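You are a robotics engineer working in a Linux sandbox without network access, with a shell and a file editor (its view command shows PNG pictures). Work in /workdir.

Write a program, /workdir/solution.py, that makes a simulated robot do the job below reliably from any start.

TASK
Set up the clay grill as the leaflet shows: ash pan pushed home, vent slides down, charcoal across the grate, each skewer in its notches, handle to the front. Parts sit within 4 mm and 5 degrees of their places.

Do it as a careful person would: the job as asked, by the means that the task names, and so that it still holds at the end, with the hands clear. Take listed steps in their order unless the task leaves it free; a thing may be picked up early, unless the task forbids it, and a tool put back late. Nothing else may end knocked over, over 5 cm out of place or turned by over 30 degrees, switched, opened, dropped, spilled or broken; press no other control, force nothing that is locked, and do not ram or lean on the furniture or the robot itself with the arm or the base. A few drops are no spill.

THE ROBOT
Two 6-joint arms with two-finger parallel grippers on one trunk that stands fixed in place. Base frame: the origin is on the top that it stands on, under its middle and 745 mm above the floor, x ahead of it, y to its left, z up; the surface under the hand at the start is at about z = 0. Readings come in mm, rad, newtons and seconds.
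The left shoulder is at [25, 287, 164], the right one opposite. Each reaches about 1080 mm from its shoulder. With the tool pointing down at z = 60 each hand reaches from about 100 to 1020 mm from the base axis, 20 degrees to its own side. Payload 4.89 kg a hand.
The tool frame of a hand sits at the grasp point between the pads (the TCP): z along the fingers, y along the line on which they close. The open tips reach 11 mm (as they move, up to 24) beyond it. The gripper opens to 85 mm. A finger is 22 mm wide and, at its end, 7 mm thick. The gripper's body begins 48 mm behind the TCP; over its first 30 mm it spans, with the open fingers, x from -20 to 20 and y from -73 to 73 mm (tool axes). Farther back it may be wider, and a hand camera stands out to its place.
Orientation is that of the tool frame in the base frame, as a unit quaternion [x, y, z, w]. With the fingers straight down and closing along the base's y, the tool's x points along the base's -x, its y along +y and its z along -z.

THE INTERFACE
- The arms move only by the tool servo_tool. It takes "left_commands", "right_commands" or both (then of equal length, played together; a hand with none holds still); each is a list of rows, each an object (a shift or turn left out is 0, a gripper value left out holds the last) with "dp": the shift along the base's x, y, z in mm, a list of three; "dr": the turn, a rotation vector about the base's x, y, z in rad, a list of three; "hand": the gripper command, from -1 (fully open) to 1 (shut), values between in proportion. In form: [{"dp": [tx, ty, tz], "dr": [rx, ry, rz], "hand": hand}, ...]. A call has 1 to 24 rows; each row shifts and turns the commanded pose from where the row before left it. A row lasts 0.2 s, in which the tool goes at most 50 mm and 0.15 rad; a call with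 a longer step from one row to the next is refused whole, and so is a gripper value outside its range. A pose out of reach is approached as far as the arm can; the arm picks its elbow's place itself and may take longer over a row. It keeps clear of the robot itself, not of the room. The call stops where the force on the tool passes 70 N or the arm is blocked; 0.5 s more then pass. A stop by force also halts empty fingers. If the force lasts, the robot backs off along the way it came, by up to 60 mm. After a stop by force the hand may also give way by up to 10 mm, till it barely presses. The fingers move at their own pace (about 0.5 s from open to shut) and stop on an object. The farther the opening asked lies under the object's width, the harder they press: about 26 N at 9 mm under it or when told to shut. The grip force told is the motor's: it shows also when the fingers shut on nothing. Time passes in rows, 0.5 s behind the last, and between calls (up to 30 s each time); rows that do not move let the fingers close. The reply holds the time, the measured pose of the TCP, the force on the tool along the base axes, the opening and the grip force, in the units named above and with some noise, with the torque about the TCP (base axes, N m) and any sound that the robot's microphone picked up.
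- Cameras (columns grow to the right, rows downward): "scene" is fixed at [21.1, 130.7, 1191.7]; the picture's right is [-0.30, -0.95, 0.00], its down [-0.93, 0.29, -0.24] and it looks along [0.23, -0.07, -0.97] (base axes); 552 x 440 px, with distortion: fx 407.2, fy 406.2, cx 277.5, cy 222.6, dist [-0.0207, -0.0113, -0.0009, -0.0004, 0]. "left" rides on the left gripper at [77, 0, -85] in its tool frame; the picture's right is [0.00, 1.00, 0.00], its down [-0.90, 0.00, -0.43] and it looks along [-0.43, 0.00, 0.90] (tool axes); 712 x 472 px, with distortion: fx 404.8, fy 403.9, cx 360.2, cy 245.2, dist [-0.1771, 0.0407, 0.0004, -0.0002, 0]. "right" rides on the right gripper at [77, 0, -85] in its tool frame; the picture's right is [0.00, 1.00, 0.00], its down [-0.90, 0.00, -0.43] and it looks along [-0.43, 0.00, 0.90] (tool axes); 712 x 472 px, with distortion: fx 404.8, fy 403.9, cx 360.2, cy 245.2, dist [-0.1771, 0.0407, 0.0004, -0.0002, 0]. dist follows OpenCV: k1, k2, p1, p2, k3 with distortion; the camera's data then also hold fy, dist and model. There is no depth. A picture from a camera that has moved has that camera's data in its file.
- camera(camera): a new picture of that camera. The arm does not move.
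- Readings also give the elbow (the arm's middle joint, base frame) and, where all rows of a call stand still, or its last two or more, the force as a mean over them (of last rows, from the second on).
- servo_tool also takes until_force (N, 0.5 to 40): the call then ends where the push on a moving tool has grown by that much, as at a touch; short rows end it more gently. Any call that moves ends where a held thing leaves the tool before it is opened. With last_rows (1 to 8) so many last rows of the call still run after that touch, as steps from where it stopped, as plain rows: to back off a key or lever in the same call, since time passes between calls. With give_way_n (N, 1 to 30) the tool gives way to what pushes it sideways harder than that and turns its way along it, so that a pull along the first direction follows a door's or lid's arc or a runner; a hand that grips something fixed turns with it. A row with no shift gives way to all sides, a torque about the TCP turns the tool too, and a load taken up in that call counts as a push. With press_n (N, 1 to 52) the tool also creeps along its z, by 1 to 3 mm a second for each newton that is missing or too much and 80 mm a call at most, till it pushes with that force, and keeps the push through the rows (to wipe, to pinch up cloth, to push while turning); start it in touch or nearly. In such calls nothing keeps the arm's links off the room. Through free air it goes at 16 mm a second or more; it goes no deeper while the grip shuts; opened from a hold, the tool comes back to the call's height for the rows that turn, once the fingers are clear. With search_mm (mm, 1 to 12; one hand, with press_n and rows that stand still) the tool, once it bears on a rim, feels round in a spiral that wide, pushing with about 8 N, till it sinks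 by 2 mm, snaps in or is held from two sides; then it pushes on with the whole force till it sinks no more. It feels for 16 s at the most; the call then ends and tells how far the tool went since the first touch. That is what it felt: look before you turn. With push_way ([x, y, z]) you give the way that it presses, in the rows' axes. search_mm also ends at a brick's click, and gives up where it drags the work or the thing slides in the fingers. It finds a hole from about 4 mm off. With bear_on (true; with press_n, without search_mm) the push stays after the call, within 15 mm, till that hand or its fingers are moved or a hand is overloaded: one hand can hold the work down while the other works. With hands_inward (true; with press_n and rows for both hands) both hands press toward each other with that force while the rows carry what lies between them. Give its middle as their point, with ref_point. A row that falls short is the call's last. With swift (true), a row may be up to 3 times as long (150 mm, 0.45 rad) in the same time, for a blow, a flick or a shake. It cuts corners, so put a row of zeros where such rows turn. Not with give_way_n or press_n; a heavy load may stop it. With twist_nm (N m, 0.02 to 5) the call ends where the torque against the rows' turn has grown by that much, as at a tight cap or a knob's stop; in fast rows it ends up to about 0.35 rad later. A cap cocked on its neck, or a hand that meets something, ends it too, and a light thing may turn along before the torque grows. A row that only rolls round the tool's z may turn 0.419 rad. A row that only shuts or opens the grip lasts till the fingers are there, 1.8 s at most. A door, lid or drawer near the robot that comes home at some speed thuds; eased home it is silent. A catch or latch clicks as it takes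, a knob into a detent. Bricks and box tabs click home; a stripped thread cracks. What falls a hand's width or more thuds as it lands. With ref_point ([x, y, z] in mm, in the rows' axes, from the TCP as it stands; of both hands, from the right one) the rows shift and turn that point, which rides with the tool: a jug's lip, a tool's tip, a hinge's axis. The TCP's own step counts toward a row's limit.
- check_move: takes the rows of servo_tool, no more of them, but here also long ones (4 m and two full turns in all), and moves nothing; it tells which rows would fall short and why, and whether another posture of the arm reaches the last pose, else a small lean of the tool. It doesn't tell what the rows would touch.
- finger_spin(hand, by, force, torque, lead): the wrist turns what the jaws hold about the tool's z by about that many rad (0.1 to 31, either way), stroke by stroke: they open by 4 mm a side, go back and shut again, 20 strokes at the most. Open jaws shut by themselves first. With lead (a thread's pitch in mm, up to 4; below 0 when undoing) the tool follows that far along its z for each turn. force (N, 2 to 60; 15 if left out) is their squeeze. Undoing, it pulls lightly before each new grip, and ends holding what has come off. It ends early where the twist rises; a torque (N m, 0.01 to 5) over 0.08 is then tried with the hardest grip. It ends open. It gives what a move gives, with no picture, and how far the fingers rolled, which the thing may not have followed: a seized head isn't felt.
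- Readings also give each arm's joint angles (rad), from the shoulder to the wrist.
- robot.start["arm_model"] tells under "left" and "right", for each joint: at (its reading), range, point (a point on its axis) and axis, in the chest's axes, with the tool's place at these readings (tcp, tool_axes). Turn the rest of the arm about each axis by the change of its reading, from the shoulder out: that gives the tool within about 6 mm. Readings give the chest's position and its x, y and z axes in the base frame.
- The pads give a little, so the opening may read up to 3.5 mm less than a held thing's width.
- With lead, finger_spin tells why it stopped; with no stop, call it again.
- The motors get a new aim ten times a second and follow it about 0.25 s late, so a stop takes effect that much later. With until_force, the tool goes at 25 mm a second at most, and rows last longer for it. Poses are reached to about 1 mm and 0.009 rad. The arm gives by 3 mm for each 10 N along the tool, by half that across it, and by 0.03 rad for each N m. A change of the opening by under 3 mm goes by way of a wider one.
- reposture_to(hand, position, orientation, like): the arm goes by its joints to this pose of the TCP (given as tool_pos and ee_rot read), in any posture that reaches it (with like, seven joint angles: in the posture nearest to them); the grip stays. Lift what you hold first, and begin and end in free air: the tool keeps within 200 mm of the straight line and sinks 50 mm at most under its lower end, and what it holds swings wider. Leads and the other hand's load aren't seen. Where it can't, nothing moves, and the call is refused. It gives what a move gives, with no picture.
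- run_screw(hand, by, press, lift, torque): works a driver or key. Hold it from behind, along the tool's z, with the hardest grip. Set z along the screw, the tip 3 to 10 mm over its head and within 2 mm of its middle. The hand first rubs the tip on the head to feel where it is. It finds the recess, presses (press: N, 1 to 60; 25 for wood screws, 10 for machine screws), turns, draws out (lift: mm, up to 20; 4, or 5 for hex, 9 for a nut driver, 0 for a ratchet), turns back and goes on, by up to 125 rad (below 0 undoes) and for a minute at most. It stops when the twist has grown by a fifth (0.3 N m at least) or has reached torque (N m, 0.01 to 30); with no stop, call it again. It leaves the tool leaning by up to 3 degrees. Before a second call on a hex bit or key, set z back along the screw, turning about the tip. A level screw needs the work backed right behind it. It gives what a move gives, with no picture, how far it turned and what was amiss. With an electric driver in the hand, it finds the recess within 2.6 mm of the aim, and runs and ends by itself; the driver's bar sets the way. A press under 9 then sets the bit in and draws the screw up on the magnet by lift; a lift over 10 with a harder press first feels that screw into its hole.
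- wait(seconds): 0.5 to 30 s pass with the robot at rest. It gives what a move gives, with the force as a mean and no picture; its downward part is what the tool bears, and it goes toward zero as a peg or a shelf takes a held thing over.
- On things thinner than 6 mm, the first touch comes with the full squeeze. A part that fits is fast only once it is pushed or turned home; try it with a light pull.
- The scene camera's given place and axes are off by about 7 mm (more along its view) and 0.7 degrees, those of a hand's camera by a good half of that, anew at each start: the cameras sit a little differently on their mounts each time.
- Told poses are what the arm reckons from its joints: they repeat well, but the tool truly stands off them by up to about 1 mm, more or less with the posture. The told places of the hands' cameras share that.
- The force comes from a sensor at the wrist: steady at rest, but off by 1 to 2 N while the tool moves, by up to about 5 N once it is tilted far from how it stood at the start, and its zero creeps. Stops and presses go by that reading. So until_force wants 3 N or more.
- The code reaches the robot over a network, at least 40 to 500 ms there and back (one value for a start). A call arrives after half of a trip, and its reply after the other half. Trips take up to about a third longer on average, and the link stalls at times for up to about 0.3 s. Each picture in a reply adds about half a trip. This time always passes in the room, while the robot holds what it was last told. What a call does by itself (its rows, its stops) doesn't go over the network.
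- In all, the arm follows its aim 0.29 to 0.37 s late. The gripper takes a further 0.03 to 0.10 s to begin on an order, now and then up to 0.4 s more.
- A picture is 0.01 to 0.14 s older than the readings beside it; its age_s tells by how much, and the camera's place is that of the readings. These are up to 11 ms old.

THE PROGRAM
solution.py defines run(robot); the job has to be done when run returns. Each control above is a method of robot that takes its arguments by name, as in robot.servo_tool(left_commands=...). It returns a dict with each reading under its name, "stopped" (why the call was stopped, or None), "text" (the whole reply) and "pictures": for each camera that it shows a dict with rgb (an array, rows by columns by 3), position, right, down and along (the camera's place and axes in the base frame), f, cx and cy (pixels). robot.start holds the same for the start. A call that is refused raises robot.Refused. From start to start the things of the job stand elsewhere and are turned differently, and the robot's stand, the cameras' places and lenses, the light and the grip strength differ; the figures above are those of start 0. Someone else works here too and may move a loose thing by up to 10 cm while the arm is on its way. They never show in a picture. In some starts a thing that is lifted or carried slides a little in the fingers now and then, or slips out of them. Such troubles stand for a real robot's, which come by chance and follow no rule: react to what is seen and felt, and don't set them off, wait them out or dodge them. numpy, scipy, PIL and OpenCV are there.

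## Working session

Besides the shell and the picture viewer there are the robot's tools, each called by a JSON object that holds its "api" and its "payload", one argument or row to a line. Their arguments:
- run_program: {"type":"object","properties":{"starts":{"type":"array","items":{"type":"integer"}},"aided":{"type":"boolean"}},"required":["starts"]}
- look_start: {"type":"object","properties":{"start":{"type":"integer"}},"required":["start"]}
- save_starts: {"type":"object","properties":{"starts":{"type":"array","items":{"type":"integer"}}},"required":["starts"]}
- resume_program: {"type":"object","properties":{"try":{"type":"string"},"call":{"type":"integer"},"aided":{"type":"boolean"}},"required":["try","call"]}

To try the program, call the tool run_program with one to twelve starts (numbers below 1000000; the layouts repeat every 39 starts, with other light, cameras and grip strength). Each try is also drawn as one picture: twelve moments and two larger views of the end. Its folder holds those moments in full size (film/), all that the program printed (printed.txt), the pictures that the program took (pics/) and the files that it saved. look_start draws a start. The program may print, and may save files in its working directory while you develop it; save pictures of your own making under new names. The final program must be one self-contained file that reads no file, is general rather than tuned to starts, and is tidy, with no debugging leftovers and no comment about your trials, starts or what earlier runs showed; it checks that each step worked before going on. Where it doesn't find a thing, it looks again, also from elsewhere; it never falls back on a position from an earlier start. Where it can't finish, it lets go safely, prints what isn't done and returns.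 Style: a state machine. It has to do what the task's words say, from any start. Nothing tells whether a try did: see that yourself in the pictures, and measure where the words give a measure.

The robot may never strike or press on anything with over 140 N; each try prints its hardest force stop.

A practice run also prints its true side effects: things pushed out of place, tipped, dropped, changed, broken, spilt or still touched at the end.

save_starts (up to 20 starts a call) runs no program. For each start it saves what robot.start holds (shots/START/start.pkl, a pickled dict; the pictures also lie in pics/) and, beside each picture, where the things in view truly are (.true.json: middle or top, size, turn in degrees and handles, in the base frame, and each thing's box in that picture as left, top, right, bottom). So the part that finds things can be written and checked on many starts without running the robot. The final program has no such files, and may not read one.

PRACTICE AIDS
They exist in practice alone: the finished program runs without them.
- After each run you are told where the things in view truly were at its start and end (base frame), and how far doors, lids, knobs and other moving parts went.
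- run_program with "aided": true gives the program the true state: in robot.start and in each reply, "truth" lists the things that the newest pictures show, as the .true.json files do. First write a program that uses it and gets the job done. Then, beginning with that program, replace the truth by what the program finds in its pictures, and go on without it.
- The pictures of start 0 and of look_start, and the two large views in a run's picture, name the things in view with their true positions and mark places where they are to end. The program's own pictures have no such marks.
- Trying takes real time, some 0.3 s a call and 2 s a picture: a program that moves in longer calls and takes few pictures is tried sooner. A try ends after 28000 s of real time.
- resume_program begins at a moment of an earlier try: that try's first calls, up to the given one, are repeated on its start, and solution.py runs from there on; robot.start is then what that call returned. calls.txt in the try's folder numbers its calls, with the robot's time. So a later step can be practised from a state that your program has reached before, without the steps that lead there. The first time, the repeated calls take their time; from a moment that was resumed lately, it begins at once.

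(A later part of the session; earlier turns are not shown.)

{"api": "run_program", "payload": {
  "starts": [102,103,104,105,106,107,108,109,110,111,112,113],
  "aided": true
}}

```text
start 102: the program ran to its end; ended at 900 s after 431 calls; force stops 0; side effects: none; picture: runs/050_start102/film.png
truly, at the start (base frame, mm): clay grill middle [463.0, 69.0, 58.0], turned -89.0 degrees; ash pan middle [265.0, 128.0, 15.0], turned -109.0 degrees; fire grate middle [267.0, 363.0, 11.0], turned -87.0 degrees; charcoal log middle [230.0, -58.0, 18.0], turned -108.0 degrees; charcoal log middle [172.0, -147.0, 18.0], turned 120.0 degrees; charcoal log middle [175.0, -327.0, 18.0], turned -94.0 degrees; vent slide middle [328.0, -145.0, 22.0], turned -110.0 degrees; vent slide middle [333.0, -70.0, 22.0], turned 81.0 degrees; rim frame middle [441.0, 423.0, 13.0], turned -83.0 degrees; notched bar middle [556.0, 355.0, 8.0], turned -91.0 degrees; notched bar middle [599.0, -73.0, 8.0], turned 72.0 degrees; dumpling skewer middle [396.0, -305.0, 18.0], turned -62.0 degrees; leek skewer middle [415.0, -363.0, 16.0], turned -72.0 degrees; meatball skewer middle [372.0, -259.0, 18.0], turned -62.0 degrees; leaflet middle [691.0, 343.0, 133.0], turned -91.0 degrees; square dish middle [398.0, -304.0, 6.0], turned -62.0 degrees
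truly, at the end (base frame, mm): clay grill middle [463.0, 69.0, 58.0], turned -89.0 degrees; ash pan middle [438.0, 68.0, 41.0], turned -89.0 degrees; fire grate middle [463.0, 69.0, 69.0], turned -88.0 degrees; charcoal log middle [463.0, 135.0, 82.0], turned -88.0 degrees; charcoal log middle [466.0, 4.0, 82.0], turned 91.0 degrees; charcoal log middle [464.0, 69.0, 82.0], turned -88.0 degrees; vent slide middle [467.0, -72.0, 52.0], turned -89.0 degrees; vent slide middle [460.0, 209.0, 52.0], turned 91.0 degrees; rim frame middle [464.0, 69.0, 116.0], turned -88.0 degrees; notched bar middle [519.0, 69.0, 127.0], turned -88.0 degrees; notched bar middle [410.0, 68.0, 127.0], turned 92.0 degrees; dumpling skewer middle [444.0, 134.0, 130.0], turned -89.0 degrees; leek skewer middle [447.0, 68.0, 130.0], turned -89.0 degrees; meatball skewer middle [448.0, 3.0, 130.0], turned -89.0 degrees
Setback: the left hand stopped on its way: stopped in row 1 (left hand): the held thing left the to
The grill is set up.
calls 431 pics 95 time 900.1 cpu 92.766320951

start 103: the program ran to its end; ended at 795 s after 372 calls; force stops 0; side effects: none; picture: runs/050_start103/film.png
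truly, at the start (base frame, mm): clay grill middle [504.0, 28.0, 58.0], turned -93.0 degrees; ash pan middle [304.0, 22.0, 15.0], turned -118.0 degrees; fire grate middle [275.0, 255.0, 11.0], turned -105.0 degrees; charcoal log middle [240.0, -133.0, 18.0], turned -89.0 degrees; charcoal log middle [475.0, -460.0, 18.0], turned 105.0 degrees; charcoal log middle [257.0, -418.0, 18.0], turned 169.0 degrees; vent slide middle [346.0, -143.0, 22.0], turned -161.0 degrees; vent slide middle [488.0, -192.0, 22.0], turned 112.0 degrees; rim frame middle [446.0, 324.0, 13.0], turned -91.0 degrees; notched bar middle [563.0, 337.0, 8.0], turned -85.0 degrees; notched bar middle [653.0, -276.0, 8.0], turned -39.0 degrees; dumpling skewer middle [426.0, -315.0, 18.0], turned -90.0 degrees; leek skewer middle [440.0, -368.0, 16.0], turned -96.0 degrees; meatball skewer middle [426.0, -263.0, 18.0], turned -90.0 degrees; leaflet middle [699.0, 280.0, 133.0], turned -90.0 degrees; square dish middle [427.0, -315.0, 6.0], turned -90.0 degrees
truly, at the end (base frame, mm): clay grill middle [504.0, 28.0, 58.0], turned -93.0 degrees; ash pan middle [479.0, 29.0, 41.0], turned -93.0 degrees; fire grate middle [505.0, 27.0, 69.0], turned -93.0 degrees; charcoal log middle [507.0, 93.0, 82.0], turned -93.0 degrees; charcoal log middle [500.0, -39.0, 82.0], turned 87.0 degrees; charcoal log middle [505.0, 27.0, 82.0], turned 87.0 degrees; vent slide middle [497.0, -113.0, 52.0], turned -93.0 degrees; vent slide middle [512.0, 168.0, 52.0], turned 87.0 degrees; rim frame middle [504.0, 28.0, 116.0], turned -93.0 degrees; notched bar middle [559.0, 25.0, 127.0], turned -93.0 degrees; notched bar middle [450.0, 30.0, 127.0], turned -93.0 degrees; dumpling skewer middle [489.0, 95.0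, 130.0], turned -93.0 degrees; leek skewer middle [486.0, 29.0, 130.0], turned -93.0 degrees; meatball skewer middle [483.0, -37.0, 130.0], turned -93.0 degrees
The grill is set up.
calls 372 pics 82 time 795.2 cpu 68.235577309

start 104: the program ran to its end; ended at 844 s after 429 calls; force stops 0; side effects: none; picture: runs/050_start104/film.png
truly, at the start (base frame, mm): clay grill middle [460.0, -69.0, 58.0], turned -88.0 degrees; ash pan middle [269.0, -39.0, 15.0], turned -19.0 degrees; fire grate middle [180.0, 202.0, 11.0], turned -115.0 degrees; charcoal log middle [293.0, -224.0, 18.0], turned 13.0 degrees; charcoal log middle [207.0, -387.0, 18.0], turned 39.0 degrees; charcoal log middle [204.0, -273.0, 18.0], turned 138.0 degrees; vent slide middle [369.0, -250.0, 22.0], turned -94.0 degrees; vent slide middle [500.0, -272.0, 22.0], turned 64.0 degrees; rim frame middle [433.0, 237.0, 13.0], turned -78.0 degrees; notched bar middle [555.0, 309.0, 8.0], turned 92.0 degrees; notched bar middle [630.0, -196.0, 8.0], turned -95.0 degrees; dumpling skewer middle [433.0, -423.0, 18.0], turned -90.0 degrees; leek skewer middle [434.0, -475.0, 16.0], turned -90.0 degrees; meatball skewer middle [433.0, -371.0, 18.0], turned -90.0 degrees; leaflet middle [692.0, 174.0, 133.0], turned -90.0 degrees; square dish middle [435.0, -423.0, 6.0], turned -90.0 degrees
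truly, at the end (base frame, mm): clay grill middle [460.0, -69.0, 58.0], turned -88.0 degrees; ash pan middle [434.0, -69.0, 41.0], turned -88.0 degrees; fire grate middle [460.0, -70.0, 69.0], turned -88.0 degrees; charcoal log middle [455.0, -3.0, 82.0], turned 92.0 degrees; charcoal log middle [459.0, -69.0, 82.0], turned 92.0 degrees; charcoal log middle [463.0, -135.0, 82.0], turned 93.0 degrees; vent slide middle [466.0, -210.0, 52.0], turned -88.0 degrees; rim frame middle [460.0, -69.0, 116.0], turned -88.0 degrees; notched bar middle [515.0, -67.0, 127.0], turned 93.0 degrees; notched bar middle [405.0, -70.0, 127.0], turned -88.0 degrees; dumpling skewer middle [441.0, -4.0, 130.0], turned -88.0 degrees; leek skewer middle [443.0, -69.0, 130.0], turned -88.0 degrees; meatball skewer middle [446.0, -135.0, 130.0], turned -88.0 degrees; pine panel middle [406.0, 650.0, 78.0], turned -90.0 degrees; maple panel middle [355.0, 650.0, 78.0], turned -90.0 degrees; pine panel middle [450.0, 650.0, 78.0], turned -90.0 degrees
Setback: the log is not where it was seen
Setback: the rim frame is not where it was seen
The grill is set up.
calls 429 pics 99 time 844.1 cpu 92.650820046

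start 105: the program ran to its end; ended at 704 s after 395 calls; force stops 0; side effects: none; picture: runs/050_start105/film.png
truly, at the start (base frame, mm): clay grill middle [469.0, 43.0, 58.0], turned -82.0 degrees; ash pan middle [267.0, 20.0, 15.0], turned -85.0 degrees; fire grate middle [182.0, 242.0, 11.0], turned -106.0 degrees; charcoal log middle [306.0, -127.0, 18.0], turned -3.0 degrees; charcoal log middle [226.0, -201.0, 18.0], turned -145.0 degrees; charcoal log middle [202.0, -343.0, 18.0], turned -56.0 degrees; vent slide middle [369.0, -207.0, 22.0], turned -87.0 degrees; vent slide middle [476.0, -140.0, 22.0], turned 76.0 degrees; rim frame middle [448.0, 364.0, 13.0], turned -94.0 degrees; notched bar middle [561.0, 379.0, 8.0], turned -92.0 degrees; notched bar middle [683.0, -228.0, 8.0], turned 43.0 degrees; dumpling skewer middle [410.0, -335.0, 18.0], turned -84.0 degrees; leek skewer middle [415.0, -387.0, 16.0], turned -84.0 degrees; meatball skewer middle [405.0, -284.0, 18.0], turned -84.0 degrees; leaflet middle [695.0, 336.0, 133.0], turned -91.0 degrees; square dish middle [411.0, -335.0, 6.0], turned -84.0 degrees
truly, at the end (base frame, mm): clay grill middle [469.0, 43.0, 58.0], turned -82.0 degrees; ash pan middle [443.0, 41.0, 41.0], turned -82.0 degrees; fire grate middle [469.0, 43.0, 69.0], turned -81.0 degrees; charcoal log middle [478.0, -22.0, 82.0], turned -82.0 degrees; charcoal log middle [460.0, 108.0, 82.0], turned -82.0 degrees; charcoal log middle [469.0, 43.0, 82.0], turned -81.0 degrees; vent slide middle [489.0, -96.0, 52.0], turned -82.0 degrees; rim frame middle [470.0, 43.0, 116.0], turned -82.0 degrees; notched bar middle [416.0, 34.0, 127.0], turned -82.0 degrees; notched bar middle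 [524.0, 50.0, 127.0], turned 98.0 degrees; dumpling skewer middle [444.0, 104.0, 130.0], turned -82.0 degrees; leek skewer middle [452.0, 38.0, 130.0], turned -81.0 degrees; meatball skewer middle [462.0, -25.0, 130.0], turned -82.0 degrees
Setback: the log is not where it was seen
The grill is set up.
calls 395 pics 91 time 704.0 cpu 78.220410369

start 106: the program ran to its end; ended at 709 s after 381 calls; force stops 0; side effects: none; picture: runs/050_start106/film.png
truly, at the start (base frame, mm): clay grill middle [484.0, 81.0, 58.0], turned -83.0 degrees; ash pan middle [258.0, 122.0, 15.0], turned -59.0 degrees; fire grate middle [258.0, 396.0, 11.0], turned -65.0 degrees; charcoal log middle [133.0, -66.0, 18.0], turned -163.0 degrees; charcoal log middle [219.0, -195.0, 18.0], turned -103.0 degrees; charcoal log middle [257.0, -50.0, 18.0], turned 69.0 degrees; vent slide middle [389.0, -138.0, 22.0], turned -90.0 degrees; vent slide middle [359.0, -48.0, 22.0], turned 93.0 degrees; rim frame middle [445.0, 391.0, 13.0], turned -86.0 degrees; notched bar middle [562.0, 372.0, 8.0], turned -88.0 degrees; notched bar middle [671.0, -144.0, 8.0], turned -62.0 degrees; dumpling skewer middle [452.0, -263.0, 18.0], turned -89.0 degrees; leek skewer middle [473.0, -385.0, 12.0], turned 157.0 degrees; meatball skewer middle [451.0, -211.0, 18.0], turned -89.0 degrees; leaflet middle [691.0, 318.0, 133.0], turned -91.0 degrees; square dish middle [453.0, -263.0, 6.0], turned -89.0 degrees
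truly, at the end (base frame, mm): clay grill middle [485.0, 82.0, 58.0], turned -83.0 degrees; ash pan middle [459.0, 80.0, 41.0], turned -83.0 degrees; fire grate middle [485.0, 82.0, 69.0], turned -83.0 degrees; charcoal log middle [493.0, 16.0, 82.0], turned -84.0 degrees; charcoal log middle [485.0, 82.0, 82.0], turned -83.0 degrees; charcoal log middle [477.0, 148.0, 82.0], turned 97.0 degrees; vent slide middle [501.0, -59.0, 52.0], turned -83.0 degrees; vent slide middle [468.0, 221.0, 52.0], turned 97.0 degrees; rim frame middle [486.0, 81.0, 116.0], turned -83.0 degrees; notched bar middle [540.0, 87.0, 127.0], turned -83.0 degrees; notched bar middle [431.0, 74.0, 127.0], turned -83.0 degrees; dumpling skewer middle [459.0, 144.0, 130.0], turned -83.0 degrees; leek skewer middle [467.0, 77.0, 130.0], turned -83.0 degrees; meatball skewer middle [475.0, 13.0, 130.0], turned -83.0 degrees
The grill is set up.
calls 381 pics 88 time 708.8 cpu 85.917007065

start 107: the program ran to its end; ended at 730 s after 401 calls; force stops 0; side effects: none; picture: runs/050_start107/film.png
truly, at the start (base frame, mm): clay grill middle [480.0, -286.0, 58.0], turned -89.0 degrees; ash pan middle [273.0, -270.0, 15.0], turned -104.0 degrees; fire grate middle [256.0, -44.0, 11.0], turned -102.0 degrees; charcoal log middle [242.0, -431.0, 18.0], turned -157.0 degrees; charcoal log middle [124.0, -540.0, 18.0], turned 134.0 degrees; charcoal log middle [204.0, -678.0, 18.0], turned -89.0 degrees; vent slide middle [330.0, -447.0, 22.0], turned -60.0 degrees; vent slide middle [432.0, -477.0, 22.0], turned 117.0 degrees; rim frame middle [425.0, 62.0, 13.0], turned -91.0 degrees; notched bar middle [551.0, 143.0, 8.0], turned 90.0 degrees; notched bar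 middle [666.0, -385.0, 8.0], turned -73.0 degrees; dumpling skewer middle [422.0, -609.0, 18.0], turned -85.0 degrees; leek skewer middle [438.0, -712.0, 12.0], turned -134.0 degrees; meatball skewer middle [417.0, -557.0, 18.0], turned -85.0 degrees; leaflet middle [699.0, -20.0, 133.0], turned -90.0 degrees
truly, at the end (base frame, mm): clay grill middle [480.0, -287.0, 58.0], turned -89.0 degrees; ash pan middle [454.0, -288.0, 41.0], turned -89.0 degrees; fire grate middle [480.0, -286.0, 69.0], turned -89.0 degrees; charcoal log middle [482.0, -353.0, 82.0], turned 91.0 degrees; charcoal log middle [479.0, -287.0, 82.0], turned -89.0 degrees; charcoal log middle [478.0, -219.0, 82.0], turned 91.0 degrees; vent slide middle [483.0, -427.0, 52.0], turned -89.0 degrees; vent slide middle [476.0, -146.0, 52.0], turned 91.0 degrees; rim frame middle [479.0, -286.0, 116.0], turned -89.0 degrees; notched bar middle [425.0, -288.0, 127.0], turned 92.0 degrees; notched bar middle [535.0, -284.0, 127.0], turned -88.0 degrees; dumpling skewer middle [463.0, -220.0, 130.0], turned -88.0 degrees; leek skewer middle [462.0, -287.0, 130.0], turned -89.0 degrees; meatball skewer middle [465.0, -353.0, 130.0], turned -88.0 degrees; pine panel middle [406.0, 450.0, 78.0], turned -90.0 degrees; pine panel middle [450.0, 450.0, 78.0], turned -90.0 degrees
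The grill is set up.
calls 401 pics 87 time 729.6 cpu 71.931767157

start 108: the program ran to its end; ended at 1002 s after 469 calls; force stops 0; side effects: none; picture: runs/050_start108/film.png
truly, at the start (base frame, mm): clay grill middle [458.0, -91.0, 58.0], turned -89.0 degrees; ash pan middle [277.0, -57.0, 15.0], turned -91.0 degrees; fire grate middle [152.0, 155.0, 11.0], turned -104.0 degrees; charcoal log middle [257.0, -215.0, 18.0], turned 94.0 degrees; charcoal log middle [266.0, -321.0, 18.0], turned -124.0 degrees; charcoal log middle [244.0, -527.0, 18.0], turned 69.0 degrees; vent slide middle [358.0, -269.0, 22.0], turned -104.0 degrees; vent slide middle [500.0, -275.0, 22.0], turned 90.0 degrees; rim frame middle [327.0, 217.0, 13.0], turned -93.0 degrees; notched bar middle [454.0, 248.0, 8.0], turned -97.0 degrees; notched bar middle [655.0, -353.0, 8.0], turned -120.0 degrees; dumpling skewer middle [442.0, -431.0, 18.0], turned -109.0 degrees; leek skewer middle [425.0, -480.0, 16.0], turned -109.0 degrees; meatball skewer middle [459.0, -382.0, 18.0], turned -109.0 degrees; leaflet middle [681.0, 165.0, 133.0], turned -90.0 degrees; square dish middle [444.0, -432.0, 6.0], turned -109.0 degrees
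truly, at the end (base frame, mm): clay grill middle [458.0, -91.0, 58.0], turned -89.0 degrees; ash pan middle [432.0, -92.0, 41.0], turned -89.0 degrees; fire grate middle [458.0, -91.0, 69.0], turned -90.0 degrees; charcoal log middle [458.0, -27.0, 82.0], turned -90.0 degrees; charcoal log middle [458.0, -157.0, 82.0], turned -89.0 degrees; charcoal log middle [459.0, -92.0, 82.0], turned 91.0 degrees; vent slide middle [460.0, -232.0, 52.0], turned -89.0 degrees; vent slide middle [457.0, 50.0, 52.0], turned 91.0 degrees; rim frame middle [459.0, -92.0, 116.0], turned -90.0 degrees; notched bar middle [403.0, -93.0, 127.0], turned -90.0 degrees; notched bar middle [514.0, -92.0, 127.0], turned -90.0 degrees; dumpling skewer middle [441.0, -26.0, 130.0], turned -90.0 degrees; leek skewer middle [440.0, -94.0, 130.0], turned -90.0 degrees; meatball skewer middle [441.0, -158.0, 130.0], turned -90.0 degrees
Setback: the vent slide stays 38 mm short of its place
Setback: the right hand stopped on its way: stopped in row 8 (right hand): the held thing left the 
The grill is set up.
calls 469 pics 104 time 1001.8 cpu 90.374872314

start 109: the program ran to its end; ended at 777 s after 427 calls; force stops 0; side effects: none; picture: runs/050_start109/film.png
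truly, at the start (base frame, mm): clay grill middle [455.0, 23.0, 58.0], turned -87.0 degrees; ash pan middle [265.0, 22.0, 15.0], turned -91.0 degrees; fire grate middle [169.0, 262.0, 11.0], turned -79.0 degrees; charcoal log middle [306.0, -123.0, 18.0], turned 99.0 degrees; charcoal log middle [273.0, -405.0, 18.0], turned -57.0 degrees; vent slide middle [323.0, -191.0, 22.0], turned -111.0 degrees; vent slide middle [458.0, -170.0, 22.0], turned 179.0 degrees; rim frame middle [416.0, 349.0, 13.0], turned -114.0 degrees; notched bar middle [557.0, 330.0, 8.0], turned -90.0 degrees; notched bar middle [611.0, -218.0, 8.0], turned 61.0 degrees; dumpling skewer middle [425.0, -315.0, 18.0], turned -90.0 degrees; leek skewer middle [441.0, -440.0, 11.0], turned 106.0 degrees; meatball skewer middle [425.0, -263.0, 18.0], turned -90.0 degrees; leaflet middle [687.0, 306.0, 133.0], turned -92.0 degrees; square dish middle [427.0, -315.0, 6.0], turned -90.0 degrees
truly, at the end (base frame, mm): clay grill middle [455.0, 23.0, 58.0], turned -87.0 degrees; ash pan middle [429.0, 22.0, 41.0], turned -87.0 degrees; fire grate middle [454.0, 23.0, 69.0], turned -87.0 degrees; charcoal log middle [452.0, 88.0, 82.0], turned 92.0 degrees; charcoal log middle [459.0, -44.0, 82.0], turned -88.0 degrees; charcoal log middle [455.0, 22.0, 82.0], turned -87.0 degrees; vent slide middle [462.0, -117.0, 52.0], turned -87.0 degrees; rim frame middle [455.0, 24.0, 116.0], turned -87.0 degrees; notched bar middle [401.0, 21.0, 127.0], turned -87.0 degrees; notched bar middle [510.0, 28.0, 127.0], turned 93.0 degrees; dumpling skewer middle [436.0, 89.0, 130.0], turned -87.0 degrees; leek skewer middle [436.0, 22.0, 130.0], turned -87.0 degrees
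Setback: the right hand stopped on its way: stopped in row 6 (right hand): the held thing left the 
The grill is set up.
calls 427 pics 95 time 777.0 cpu 87.307440791

start 110: the program ran to its end; ended at 774 s after 395 calls; force stops 0; side effects: none; picture: runs/050_start110/film.png
truly, at the start (base frame, mm): clay grill middle [460.0, -70.0, 58.0], turned -90.0 degrees; ash pan middle [246.0, -47.0, 15.0], turned 77.0 degrees; fire grate middle [183.0, 232.0, 11.0], turned -70.0 degrees; charcoal log middle [284.0, -548.0, 18.0], turned 0.0 degrees; charcoal log middle [658.0, -141.0, 18.0], turned 145.0 degrees; charcoal log middle [250.0, -327.0, 18.0], turned 123.0 degrees; vent slide middle [358.0, -274.0, 22.0], turned -107.0 degrees; vent slide middle [475.0, -306.0, 22.0], turned 95.0 degrees; rim frame middle [393.0, 246.0, 13.0], turned -71.0 degrees; notched bar middle [560.0, 78.0, 8.0], turned -91.0 degrees; notched bar middle [670.0, -348.0, 8.0], turned -107.0 degrees; dumpling skewer middle [453.0, -463.0, 18.0], turned -98.0 degrees; leek skewer middle [445.0, -514.0, 16.0], turned -98.0 degrees; meatball skewer middle [460.0, -411.0, 18.0], turned -98.0 degrees
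truly, at the end (base frame, mm): clay grill middle [460.0, -70.0, 58.0], turned -90.0 degrees; ash pan middle [435.0, -71.0, 41.0], turned -90.0 degrees; fire grate middle [461.0, -70.0, 69.0], turned -90.0 degrees; charcoal log middle [461.0, -135.0, 82.0], turned 89.0 degrees; charcoal log middle [461.0, -3.0, 82.0], turned 91.0 degrees; charcoal log middle [461.0, -69.0, 82.0], turned 90.0 degrees; vent slide middle [460.0, -211.0, 52.0], turned -90.0 degrees; vent slide middle [460.0, 71.0, 52.0], turned 90.0 degrees; rim frame middle [460.0, -70.0, 116.0], turned -90.0 degrees; notched bar middle [515.0, -69.0, 127.0], turned -90.0 degrees; notched bar middle [405.0, -69.0, 127.0], turned -90.0 degrees; dumpling skewer middle [445.0, -4.0, 130.0], turned -90.0 degrees; leek skewer middle [442.0, -70.0, 130.0], turned -90.0 degrees; meatball skewer middle [445.0, -136.0, 130.0], turned -90.0 degrees; pine panel middle [406.0, 650.0, 78.0], turned -90.0 degrees; maple panel middle [355.0, 650.0, 78.0], turned -90.0 degrees
Setback: the vent slide is not where it was seen
The grill is set up.
calls 395 pics 91 time 773.4 cpu 78.669531914

start 111: the program ran to its end; ended at 909 s after 460 calls; force stops 0; side effects: none; picture: runs/050_start111/film.png
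truly, at the start (base frame, mm): clay grill middle [473.0, 37.0, 58.0], turned -88.0 degrees; ash pan middle [288.0, 24.0, 15.0], turned -14.0 degrees; fire grate middle [274.0, 318.0, 11.0], turned -105.0 degrees; charcoal log middle [274.0, -112.0, 18.0], turned -85.0 degrees; charcoal log middle [274.0, -211.0, 18.0], turned 154.0 degrees; charcoal log middle [298.0, -333.0, 18.0], turned 134.0 degrees; vent slide middle [362.0, -160.0, 22.0], turned -115.0 degrees; vent slide middle [551.0, -142.0, 22.0], turned -153.0 degrees; rim frame middle [440.0, 356.0, 13.0], turned -92.0 degrees; notched bar middle [552.0, 320.0, 8.0], turned -86.0 degrees; notched bar middle [654.0, -74.0, 8.0], turned 94.0 degrees; dumpling skewer middle [476.0, -313.0, 18.0], turned -83.0 degrees; leek skewer middle [483.0, -365.0, 16.0], turned -83.0 degrees; meatball skewer middle [470.0, -261.0, 18.0], turned -83.0 degrees; leaflet middle [695.0, 294.0, 133.0], turned -90.0 degrees; square dish middle [478.0, -313.0, 6.0], turned -83.0 degrees
truly, at the end (base frame, mm): clay grill middle [474.0, 37.0, 58.0], turned -88.0 degrees; ash pan middle [448.0, 35.0, 41.0], turned -89.0 degrees; fire grate middle [474.0, 39.0, 69.0], turned -88.0 degrees; charcoal log middle [476.0, -26.0, 82.0], turned -88.0 degrees; charcoal log middle [472.0, 105.0, 82.0], turned 92.0 degrees; charcoal log middle [474.0, 39.0, 82.0], turned 92.0 degrees; vent slide middle [477.0, -104.0, 52.0], turned -88.0 degrees; vent slide middle [471.0, 178.0, 52.0], turned 92.0 degrees; rim frame middle [475.0, 37.0, 116.0], turned -88.0 degrees; notched bar middle [420.0, 36.0, 127.0], turned -89.0 degrees; notched bar middle [529.0, 39.0, 127.0], turned 91.0 degrees; dumpling skewer middle [456.0, 102.0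, 130.0], turned -88.0 degrees; leek skewer middle [459.0, 38.0, 130.0], turned 92.0 degrees; meatball skewer middle [458.0, -28.0, 130.0], turned -88.0 degrees
Setback: the vent slide stays 48 mm short of its place
Setback: the right hand stopped on its way: stopped in row 8 (right hand): the held thing left the 
The grill is set up.
calls 460 pics 101 time 909.0 cpu 94.748786996

start 112: the program ran to its end; ended at 858 s after 447 calls; force stops 0; side effects: none; picture: runs/050_start112/film.png
truly, at the start (base frame, mm): clay grill middle [475.0, -260.0, 58.0], turned -92.0 degrees; ash pan middle [251.0, -240.0, 15.0], turned -67.0 degrees; fire grate middle [248.0, 34.0, 11.0], turned -70.0 degrees; charcoal log middle [216.0, -405.0, 18.0], turned -8.0 degrees; charcoal log middle [161.0, -550.0, 18.0], turned -171.0 degrees; charcoal log middle [153.0, -675.0, 18.0], turned 50.0 degrees; vent slide middle [382.0, -484.0, 22.0], turned -81.0 degrees; vent slide middle [453.0, -450.0, 22.0], turned -140.0 degrees; rim frame middle [439.0, 49.0, 13.0], turned -92.0 degrees; notched bar middle [541.0, 39.0, 8.0], turned -93.0 degrees; notched bar middle [586.0, -466.0, 8.0], turned 97.0 degrees; dumpling skewer middle [424.0, -657.0, 18.0], turned -85.0 degrees; leek skewer middle [429.0, -709.0, 16.0], turned -85.0 degrees; meatball skewer middle [420.0, -606.0, 18.0], turned -85.0 degrees; leaflet middle [692.0, 8.0, 133.0], turned -92.0 degrees
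truly, at the end (base frame, mm): clay grill middle [475.0, -260.0, 58.0], turned -92.0 degrees; ash pan middle [450.0, -260.0, 41.0], turned -92.0 degrees; fire grate middle [476.0, -259.0, 69.0], turned -92.0 degrees; charcoal log middle [477.0, -259.0, 82.0], turned -92.0 degrees; charcoal log middle [472.0, -326.0, 82.0], turned -93.0 degrees; charcoal log middle [479.0, -192.0, 82.0], turned -92.0 degrees; vent slide middle [469.0, -401.0, 52.0], turned -92.0 degrees; rim frame middle [476.0, -260.0, 116.0], turned -92.0 degrees; notched bar middle [531.0, -262.0, 127.0], turned -92.0 degrees; notched bar middle [421.0, -257.0, 127.0], turned 88.0 degrees; dumpling skewer middle [462.0, -193.0, 130.0], turned -92.0 degrees; leek skewer middle [458.0, -258.0, 130.0], turned -92.0 degrees; meatball skewer middle [457.0, -323.0, 130.0], turned -93.0 degrees; pine panel middle [406.0, 450.0, 78.0], turned -90.0 degrees; maple panel middle [355.0, 450.0, 78.0], turned -90.0 degrees; pine panel middle [450.0, 450.0, 78.0], turned -90.0 degrees
Setback: the log is no longer held as it was taken
Setback: the log is not where it was seen
The grill is set up.
calls 447 pics 95 time 857.8 cpu 83.808387639

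start 113: the program ran to its end; ended at 384 s after 156 calls; force stops 0; side effects: none; picture: runs/050_start113/film.png
truly, at the start (base frame, mm): clay grill middle [450.0, 14.0, 58.0], turned -92.0 degrees; ash pan middle [252.0, 64.0, 15.0], turned -82.0 degrees; fire grate middle [184.0, 288.0, 11.0], turned -96.0 degrees; charcoal log middle [157.0, -147.0, 18.0], turned 98.0 degrees; charcoal log middle [285.0, -104.0, 18.0], turned -97.0 degrees; charcoal log middle [265.0, -438.0, 18.0], turned -34.0 degrees; vent slide middle [275.0, -181.0, 22.0], turned -58.0 degrees; vent slide middle [436.0, -167.0, 22.0], turned 115.0 degrees; rim frame middle [445.0, 300.0, 13.0], turned -94.0 degrees; notched bar middle [557.0, 330.0, 8.0], turned -90.0 degrees; notched bar middle [564.0, -114.0, 8.0], turned -91.0 degrees; dumpling skewer middle [439.0, -304.0, 18.0], turned -90.0 degrees; leek skewer middle [394.0, -451.0, 11.0], turned 2.0 degrees; meatball skewer middle [438.0, -252.0, 18.0], turned -90.0 degrees; leaflet middle [675.0, 253.0, 133.0], turned -90.0 degrees; square dish middle [440.0, -304.0, 6.0], turned -90.0 degrees
truly, at the end (base frame, mm): clay grill middle [450.0, 14.0, 58.0], turned -92.0 degrees; ash pan middle [252.0, 64.0, 15.0], turned -82.0 degrees; fire grate middle [184.0, 288.0, 11.0], turned -96.0 degrees; charcoal log middle [157.0, -147.0, 18.0], turned 98.0 degrees; charcoal log middle [285.0, -104.0, 18.0], turned -97.0 degrees; charcoal log middle [265.0, -438.0, 18.0], turned -34.0 degrees; vent slide middle [275.0, -181.0, 22.0], turned -58.0 degrees; vent slide middle [436.0, -167.0, 22.0], turned 115.0 degrees; rim frame middle [445.0, 300.0, 13.0], turned -94.0 degrees; notched bar middle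 [557.0, 330.0, 8.0], turned -90.0 degrees; notched bar middle [564.0, -114.0, 8.0], turned -91.0 degrees; dumpling skewer middle [439.0, -304.0, 18.0], turned -90.0 degrees; leek skewer middle [394.0, -451.0, 11.0], turned 2.0 degrees; meatball skewer middle [438.0, -252.0, 18.0], turned -90.0 degrees
There is no way to bring the ash pan to its place.
Not done: ash pan, right vent slide, left vent slide, grate, left log, right log, middle l
calls 156 pics 43 time 383.8 cpu 39.42077653
```

```bash
cd /workdir; cut -c1-260 runs/050_start113/log.txt | head -70; cd dev; export OMP_NUM_THREADS=1 OPENBLAS_NUM_THREADS=1; python3 fin.py ../runs/050_* 2>&1 | cut -c1-220
```

```text
    fit v[1, 2, 3, 4, 5, 6, 7, 8, 9, 10, 11, 12] leaflet s=0.13 last=[0.09, 112.99] d=[-3.9 -2.2  0. ] r=[0.  0.  0.3] vs truth [-285.8  -59.3   -0.7] yaw -7.9 tilt 0.0/0
   found [('ash pa', 253, 64, -82), ('grate', 184, 288, 84), ('log', 265, -439, 146), ('log', 285, -105, 83), ('log', 157, -147, 99), ('notche', 564, -115, 89), ('notche', 558, 331, 90), ('dish', 440, -305, 90), ('dumpli', 455, -305, -89), ('leek s', 394, -437
[41 t=110] sweep up to v13 [] ['rim frame']
[43 t=114] sweep up to v14 [] ['rim frame']
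[45 t=118] sweep up to v15 [] ['rim frame']
[47 t=122] sweep up to v16 [] ['rim frame']
[53 t=136] sweep up to v17 [] ['rim frame']
[55 t=139] sweep up to v18 [] ['rim frame']
[62 t=161] sweep up to v19 [] ['rim frame']
[62 t=161] sweep up to v19 [] ['rim frame']
[65 t=168] sweep up to v20 [] ['rim frame']
[69 t=174] sweep up to v21 [] ['rim frame']
[71 t=177] sweep up to v22 [] ['rim frame']
[75 t=184] sweep up to v23 [] ['rim frame']
[77 t=187] sweep up to v24 [] ['rim frame']
[81 t=193] sweep up to v25 [] ['rim frame']
[87 t=212] sweep up to v26 [] ['rim frame']
[89 t=215] sweep up to v27 [] ['rim frame']
[91 t=218] sweep up to v28 [] ['rim frame']
[97 t=240] sweep up to v29 [] ['rim frame']
[97 t=240] sweep up to v29 [] ['rim frame']
[97 t=240] sweep up to v29 [] ['rim frame']
[100 t=247] sweep up to v30 [] ['rim frame']
[104 t=255] sweep up to v31 [] ['rim frame']
[106 t=257] sweep up to v32 [] ['rim frame']
[110 t=266] sweep up to v33 [] ['rim frame']
[110 t=266] sweep up to v33 [] ['rim frame']
[114 t=274] sweep up to v34 [] ['rim frame']
[114 t=274] sweep up to v34 [] ['rim frame']
[114 t=274] sweep up to v34 [] ['rim frame']
[114 t=274] sweep up to v34 [] ['rim frame']
[121 t=294] sweep up to v35 [] ['rim frame']
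[125 t=302] sweep up to v36 [] ['rim frame']
[127 t=304] sweep up to v37 [] ['rim frame']
[130 t=310] sweep up to v38 [] ['rim frame']
[132 t=313] sweep up to v39 [] ['rim frame']
[135 t=317] sweep up to v40 [] ['rim frame']
[141 t=338] sweep up to v41 [] ['rim frame']
[141 t=338] sweep up to v41 [] ['rim frame']
[141 t=338] sweep up to v41 [] ['rim frame']
    fit v[42, 43] leaflet s=0.13 last=[0.15, 143.12] d=[-4.4 -3.   0. ] r=[ 0.   0.  -0.2] 
[151 t=363] make_room up to v43 [] ['rim frame']
There is no way to bring the ash pan to its place.
Not done: ash pan, right vent slide, left vent slide, grate, left log, right log, middle log, rim frame, back bar, front bar, dumpling skewer, leek skewer, meatball skewer
calls 156 pics 43 time 383.8 cpu 39.42077653
050_start102 left l(0.0,2.0,0) right (-0.9,1.0,-1) middle(0.0,1.0,0)
050_start103 left l(0.9,-0.3,-0) right (1.1,-0.6,-0) middle(0.9,1.0,-0)
050_start104 left l(-0.2,-2.2,-0) right (0.1,0.2,1) middle(-0.0,-1.0,-0)
050_start105 left l(0.4,0.5,-0) right (-0.4,-0.5,-0) middle(-0.0,0.0,1) leek s(2.3,-1.0,1)
050_start106 left l(-0.5,-0.2,0) right (0.5,0.2,-1) middle(0.0,0.0,0) dumpli(1.3,-2.0,0) leek s(2.8,-2.0,0)
050_start107 left l(-2.0,-0.4,-0) right (0.0,0.4,-0) middle(-0.0,-1.0,-0)
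050_start108 left l(2.0,0.5,-0) right (-0.0,-0.5,1) middle(1.0,1.0,1) leek s(3.0,-1.5,-0)
050_start109 left l(0.9,0.5,-1) right (1.1,0.3,-1) middle(1.0,-0.1,-0) leek s(-0.0,-2.5,-0)
050_start110 left l(-1.0,0.9,1) right (-1.0,1.1,-1) middle(-1.0,1.0,0)
050_start111 left l(-2.0,-0.0,0) right (-3.0,0.2,0) middle(-2.0,0.1,0) leek s(-1.3,-31.5,0)
050_start112 left l(-2.1,1.1,0) right (0.1,-0.2,-1) middle(-1.1,2.0,0) meatba(-2.1,1.2,-1)
050_start113 ash pa(-42.2,-175.1,10) right (40.9,-6.9,27) left v(321.9,-6.9,27) grate(-263.3,-276.6,-4) left l(190.4,-160.2,-5) right (58.4,-160.2,-5) middle(124.4,-160.2,-5) rim fr(-285.6,-16.2,-2) back b(123.4,63.9,1) 
ash pan           mean [ -3.5 -15.5   0.7] sd [11.7 48.1  2.9] max 180.1
right vent slide  mean [ 3.8 -0.8  2.2] sd [11.2  1.9  7.6] max 41.5
left vent slide   mean [26.5 -0.4  2.2] sd [89.1  2.1  7.6] max 322.0
grate             mean [-22.1 -22.9  -0.3] sd [72.7 76.5  1.1] max 381.9
left log          mean [ 15.6 -13.1  -0.4] sd [52.7 44.4  1.4] max 248.8
right log         mean [  4.7 -13.2  -0.7] sd [16.2 44.3  1.3] max 170.5
middle log        mean [ 10.3 -13.   -0.3] sd [34.4 44.4  1.4] max 202.9
rim frame         mean [-23.8  -0.9  -0.2] sd [78.9  4.7  0.6] max 286.0
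back bar          mean [10.3  5.7  0.1] sd [34.1 17.6  0.5] max 139.0
front bar         mean [10.3 15.1  0.1] sd [34.1 47.9  0.5] max 213.3
dumpling skewer   mean [32.2  1.6  0.1] sd [105.9   5.1   0.7] max 384.0
leek skewer       mean [38.  -6.9 -7.2] sd [124.4  12.8  23.7] max 452.1
meatball skewer   mean [16.4  0.9  0.1] sd [55.3  4.3  0.8] max 200.2
```

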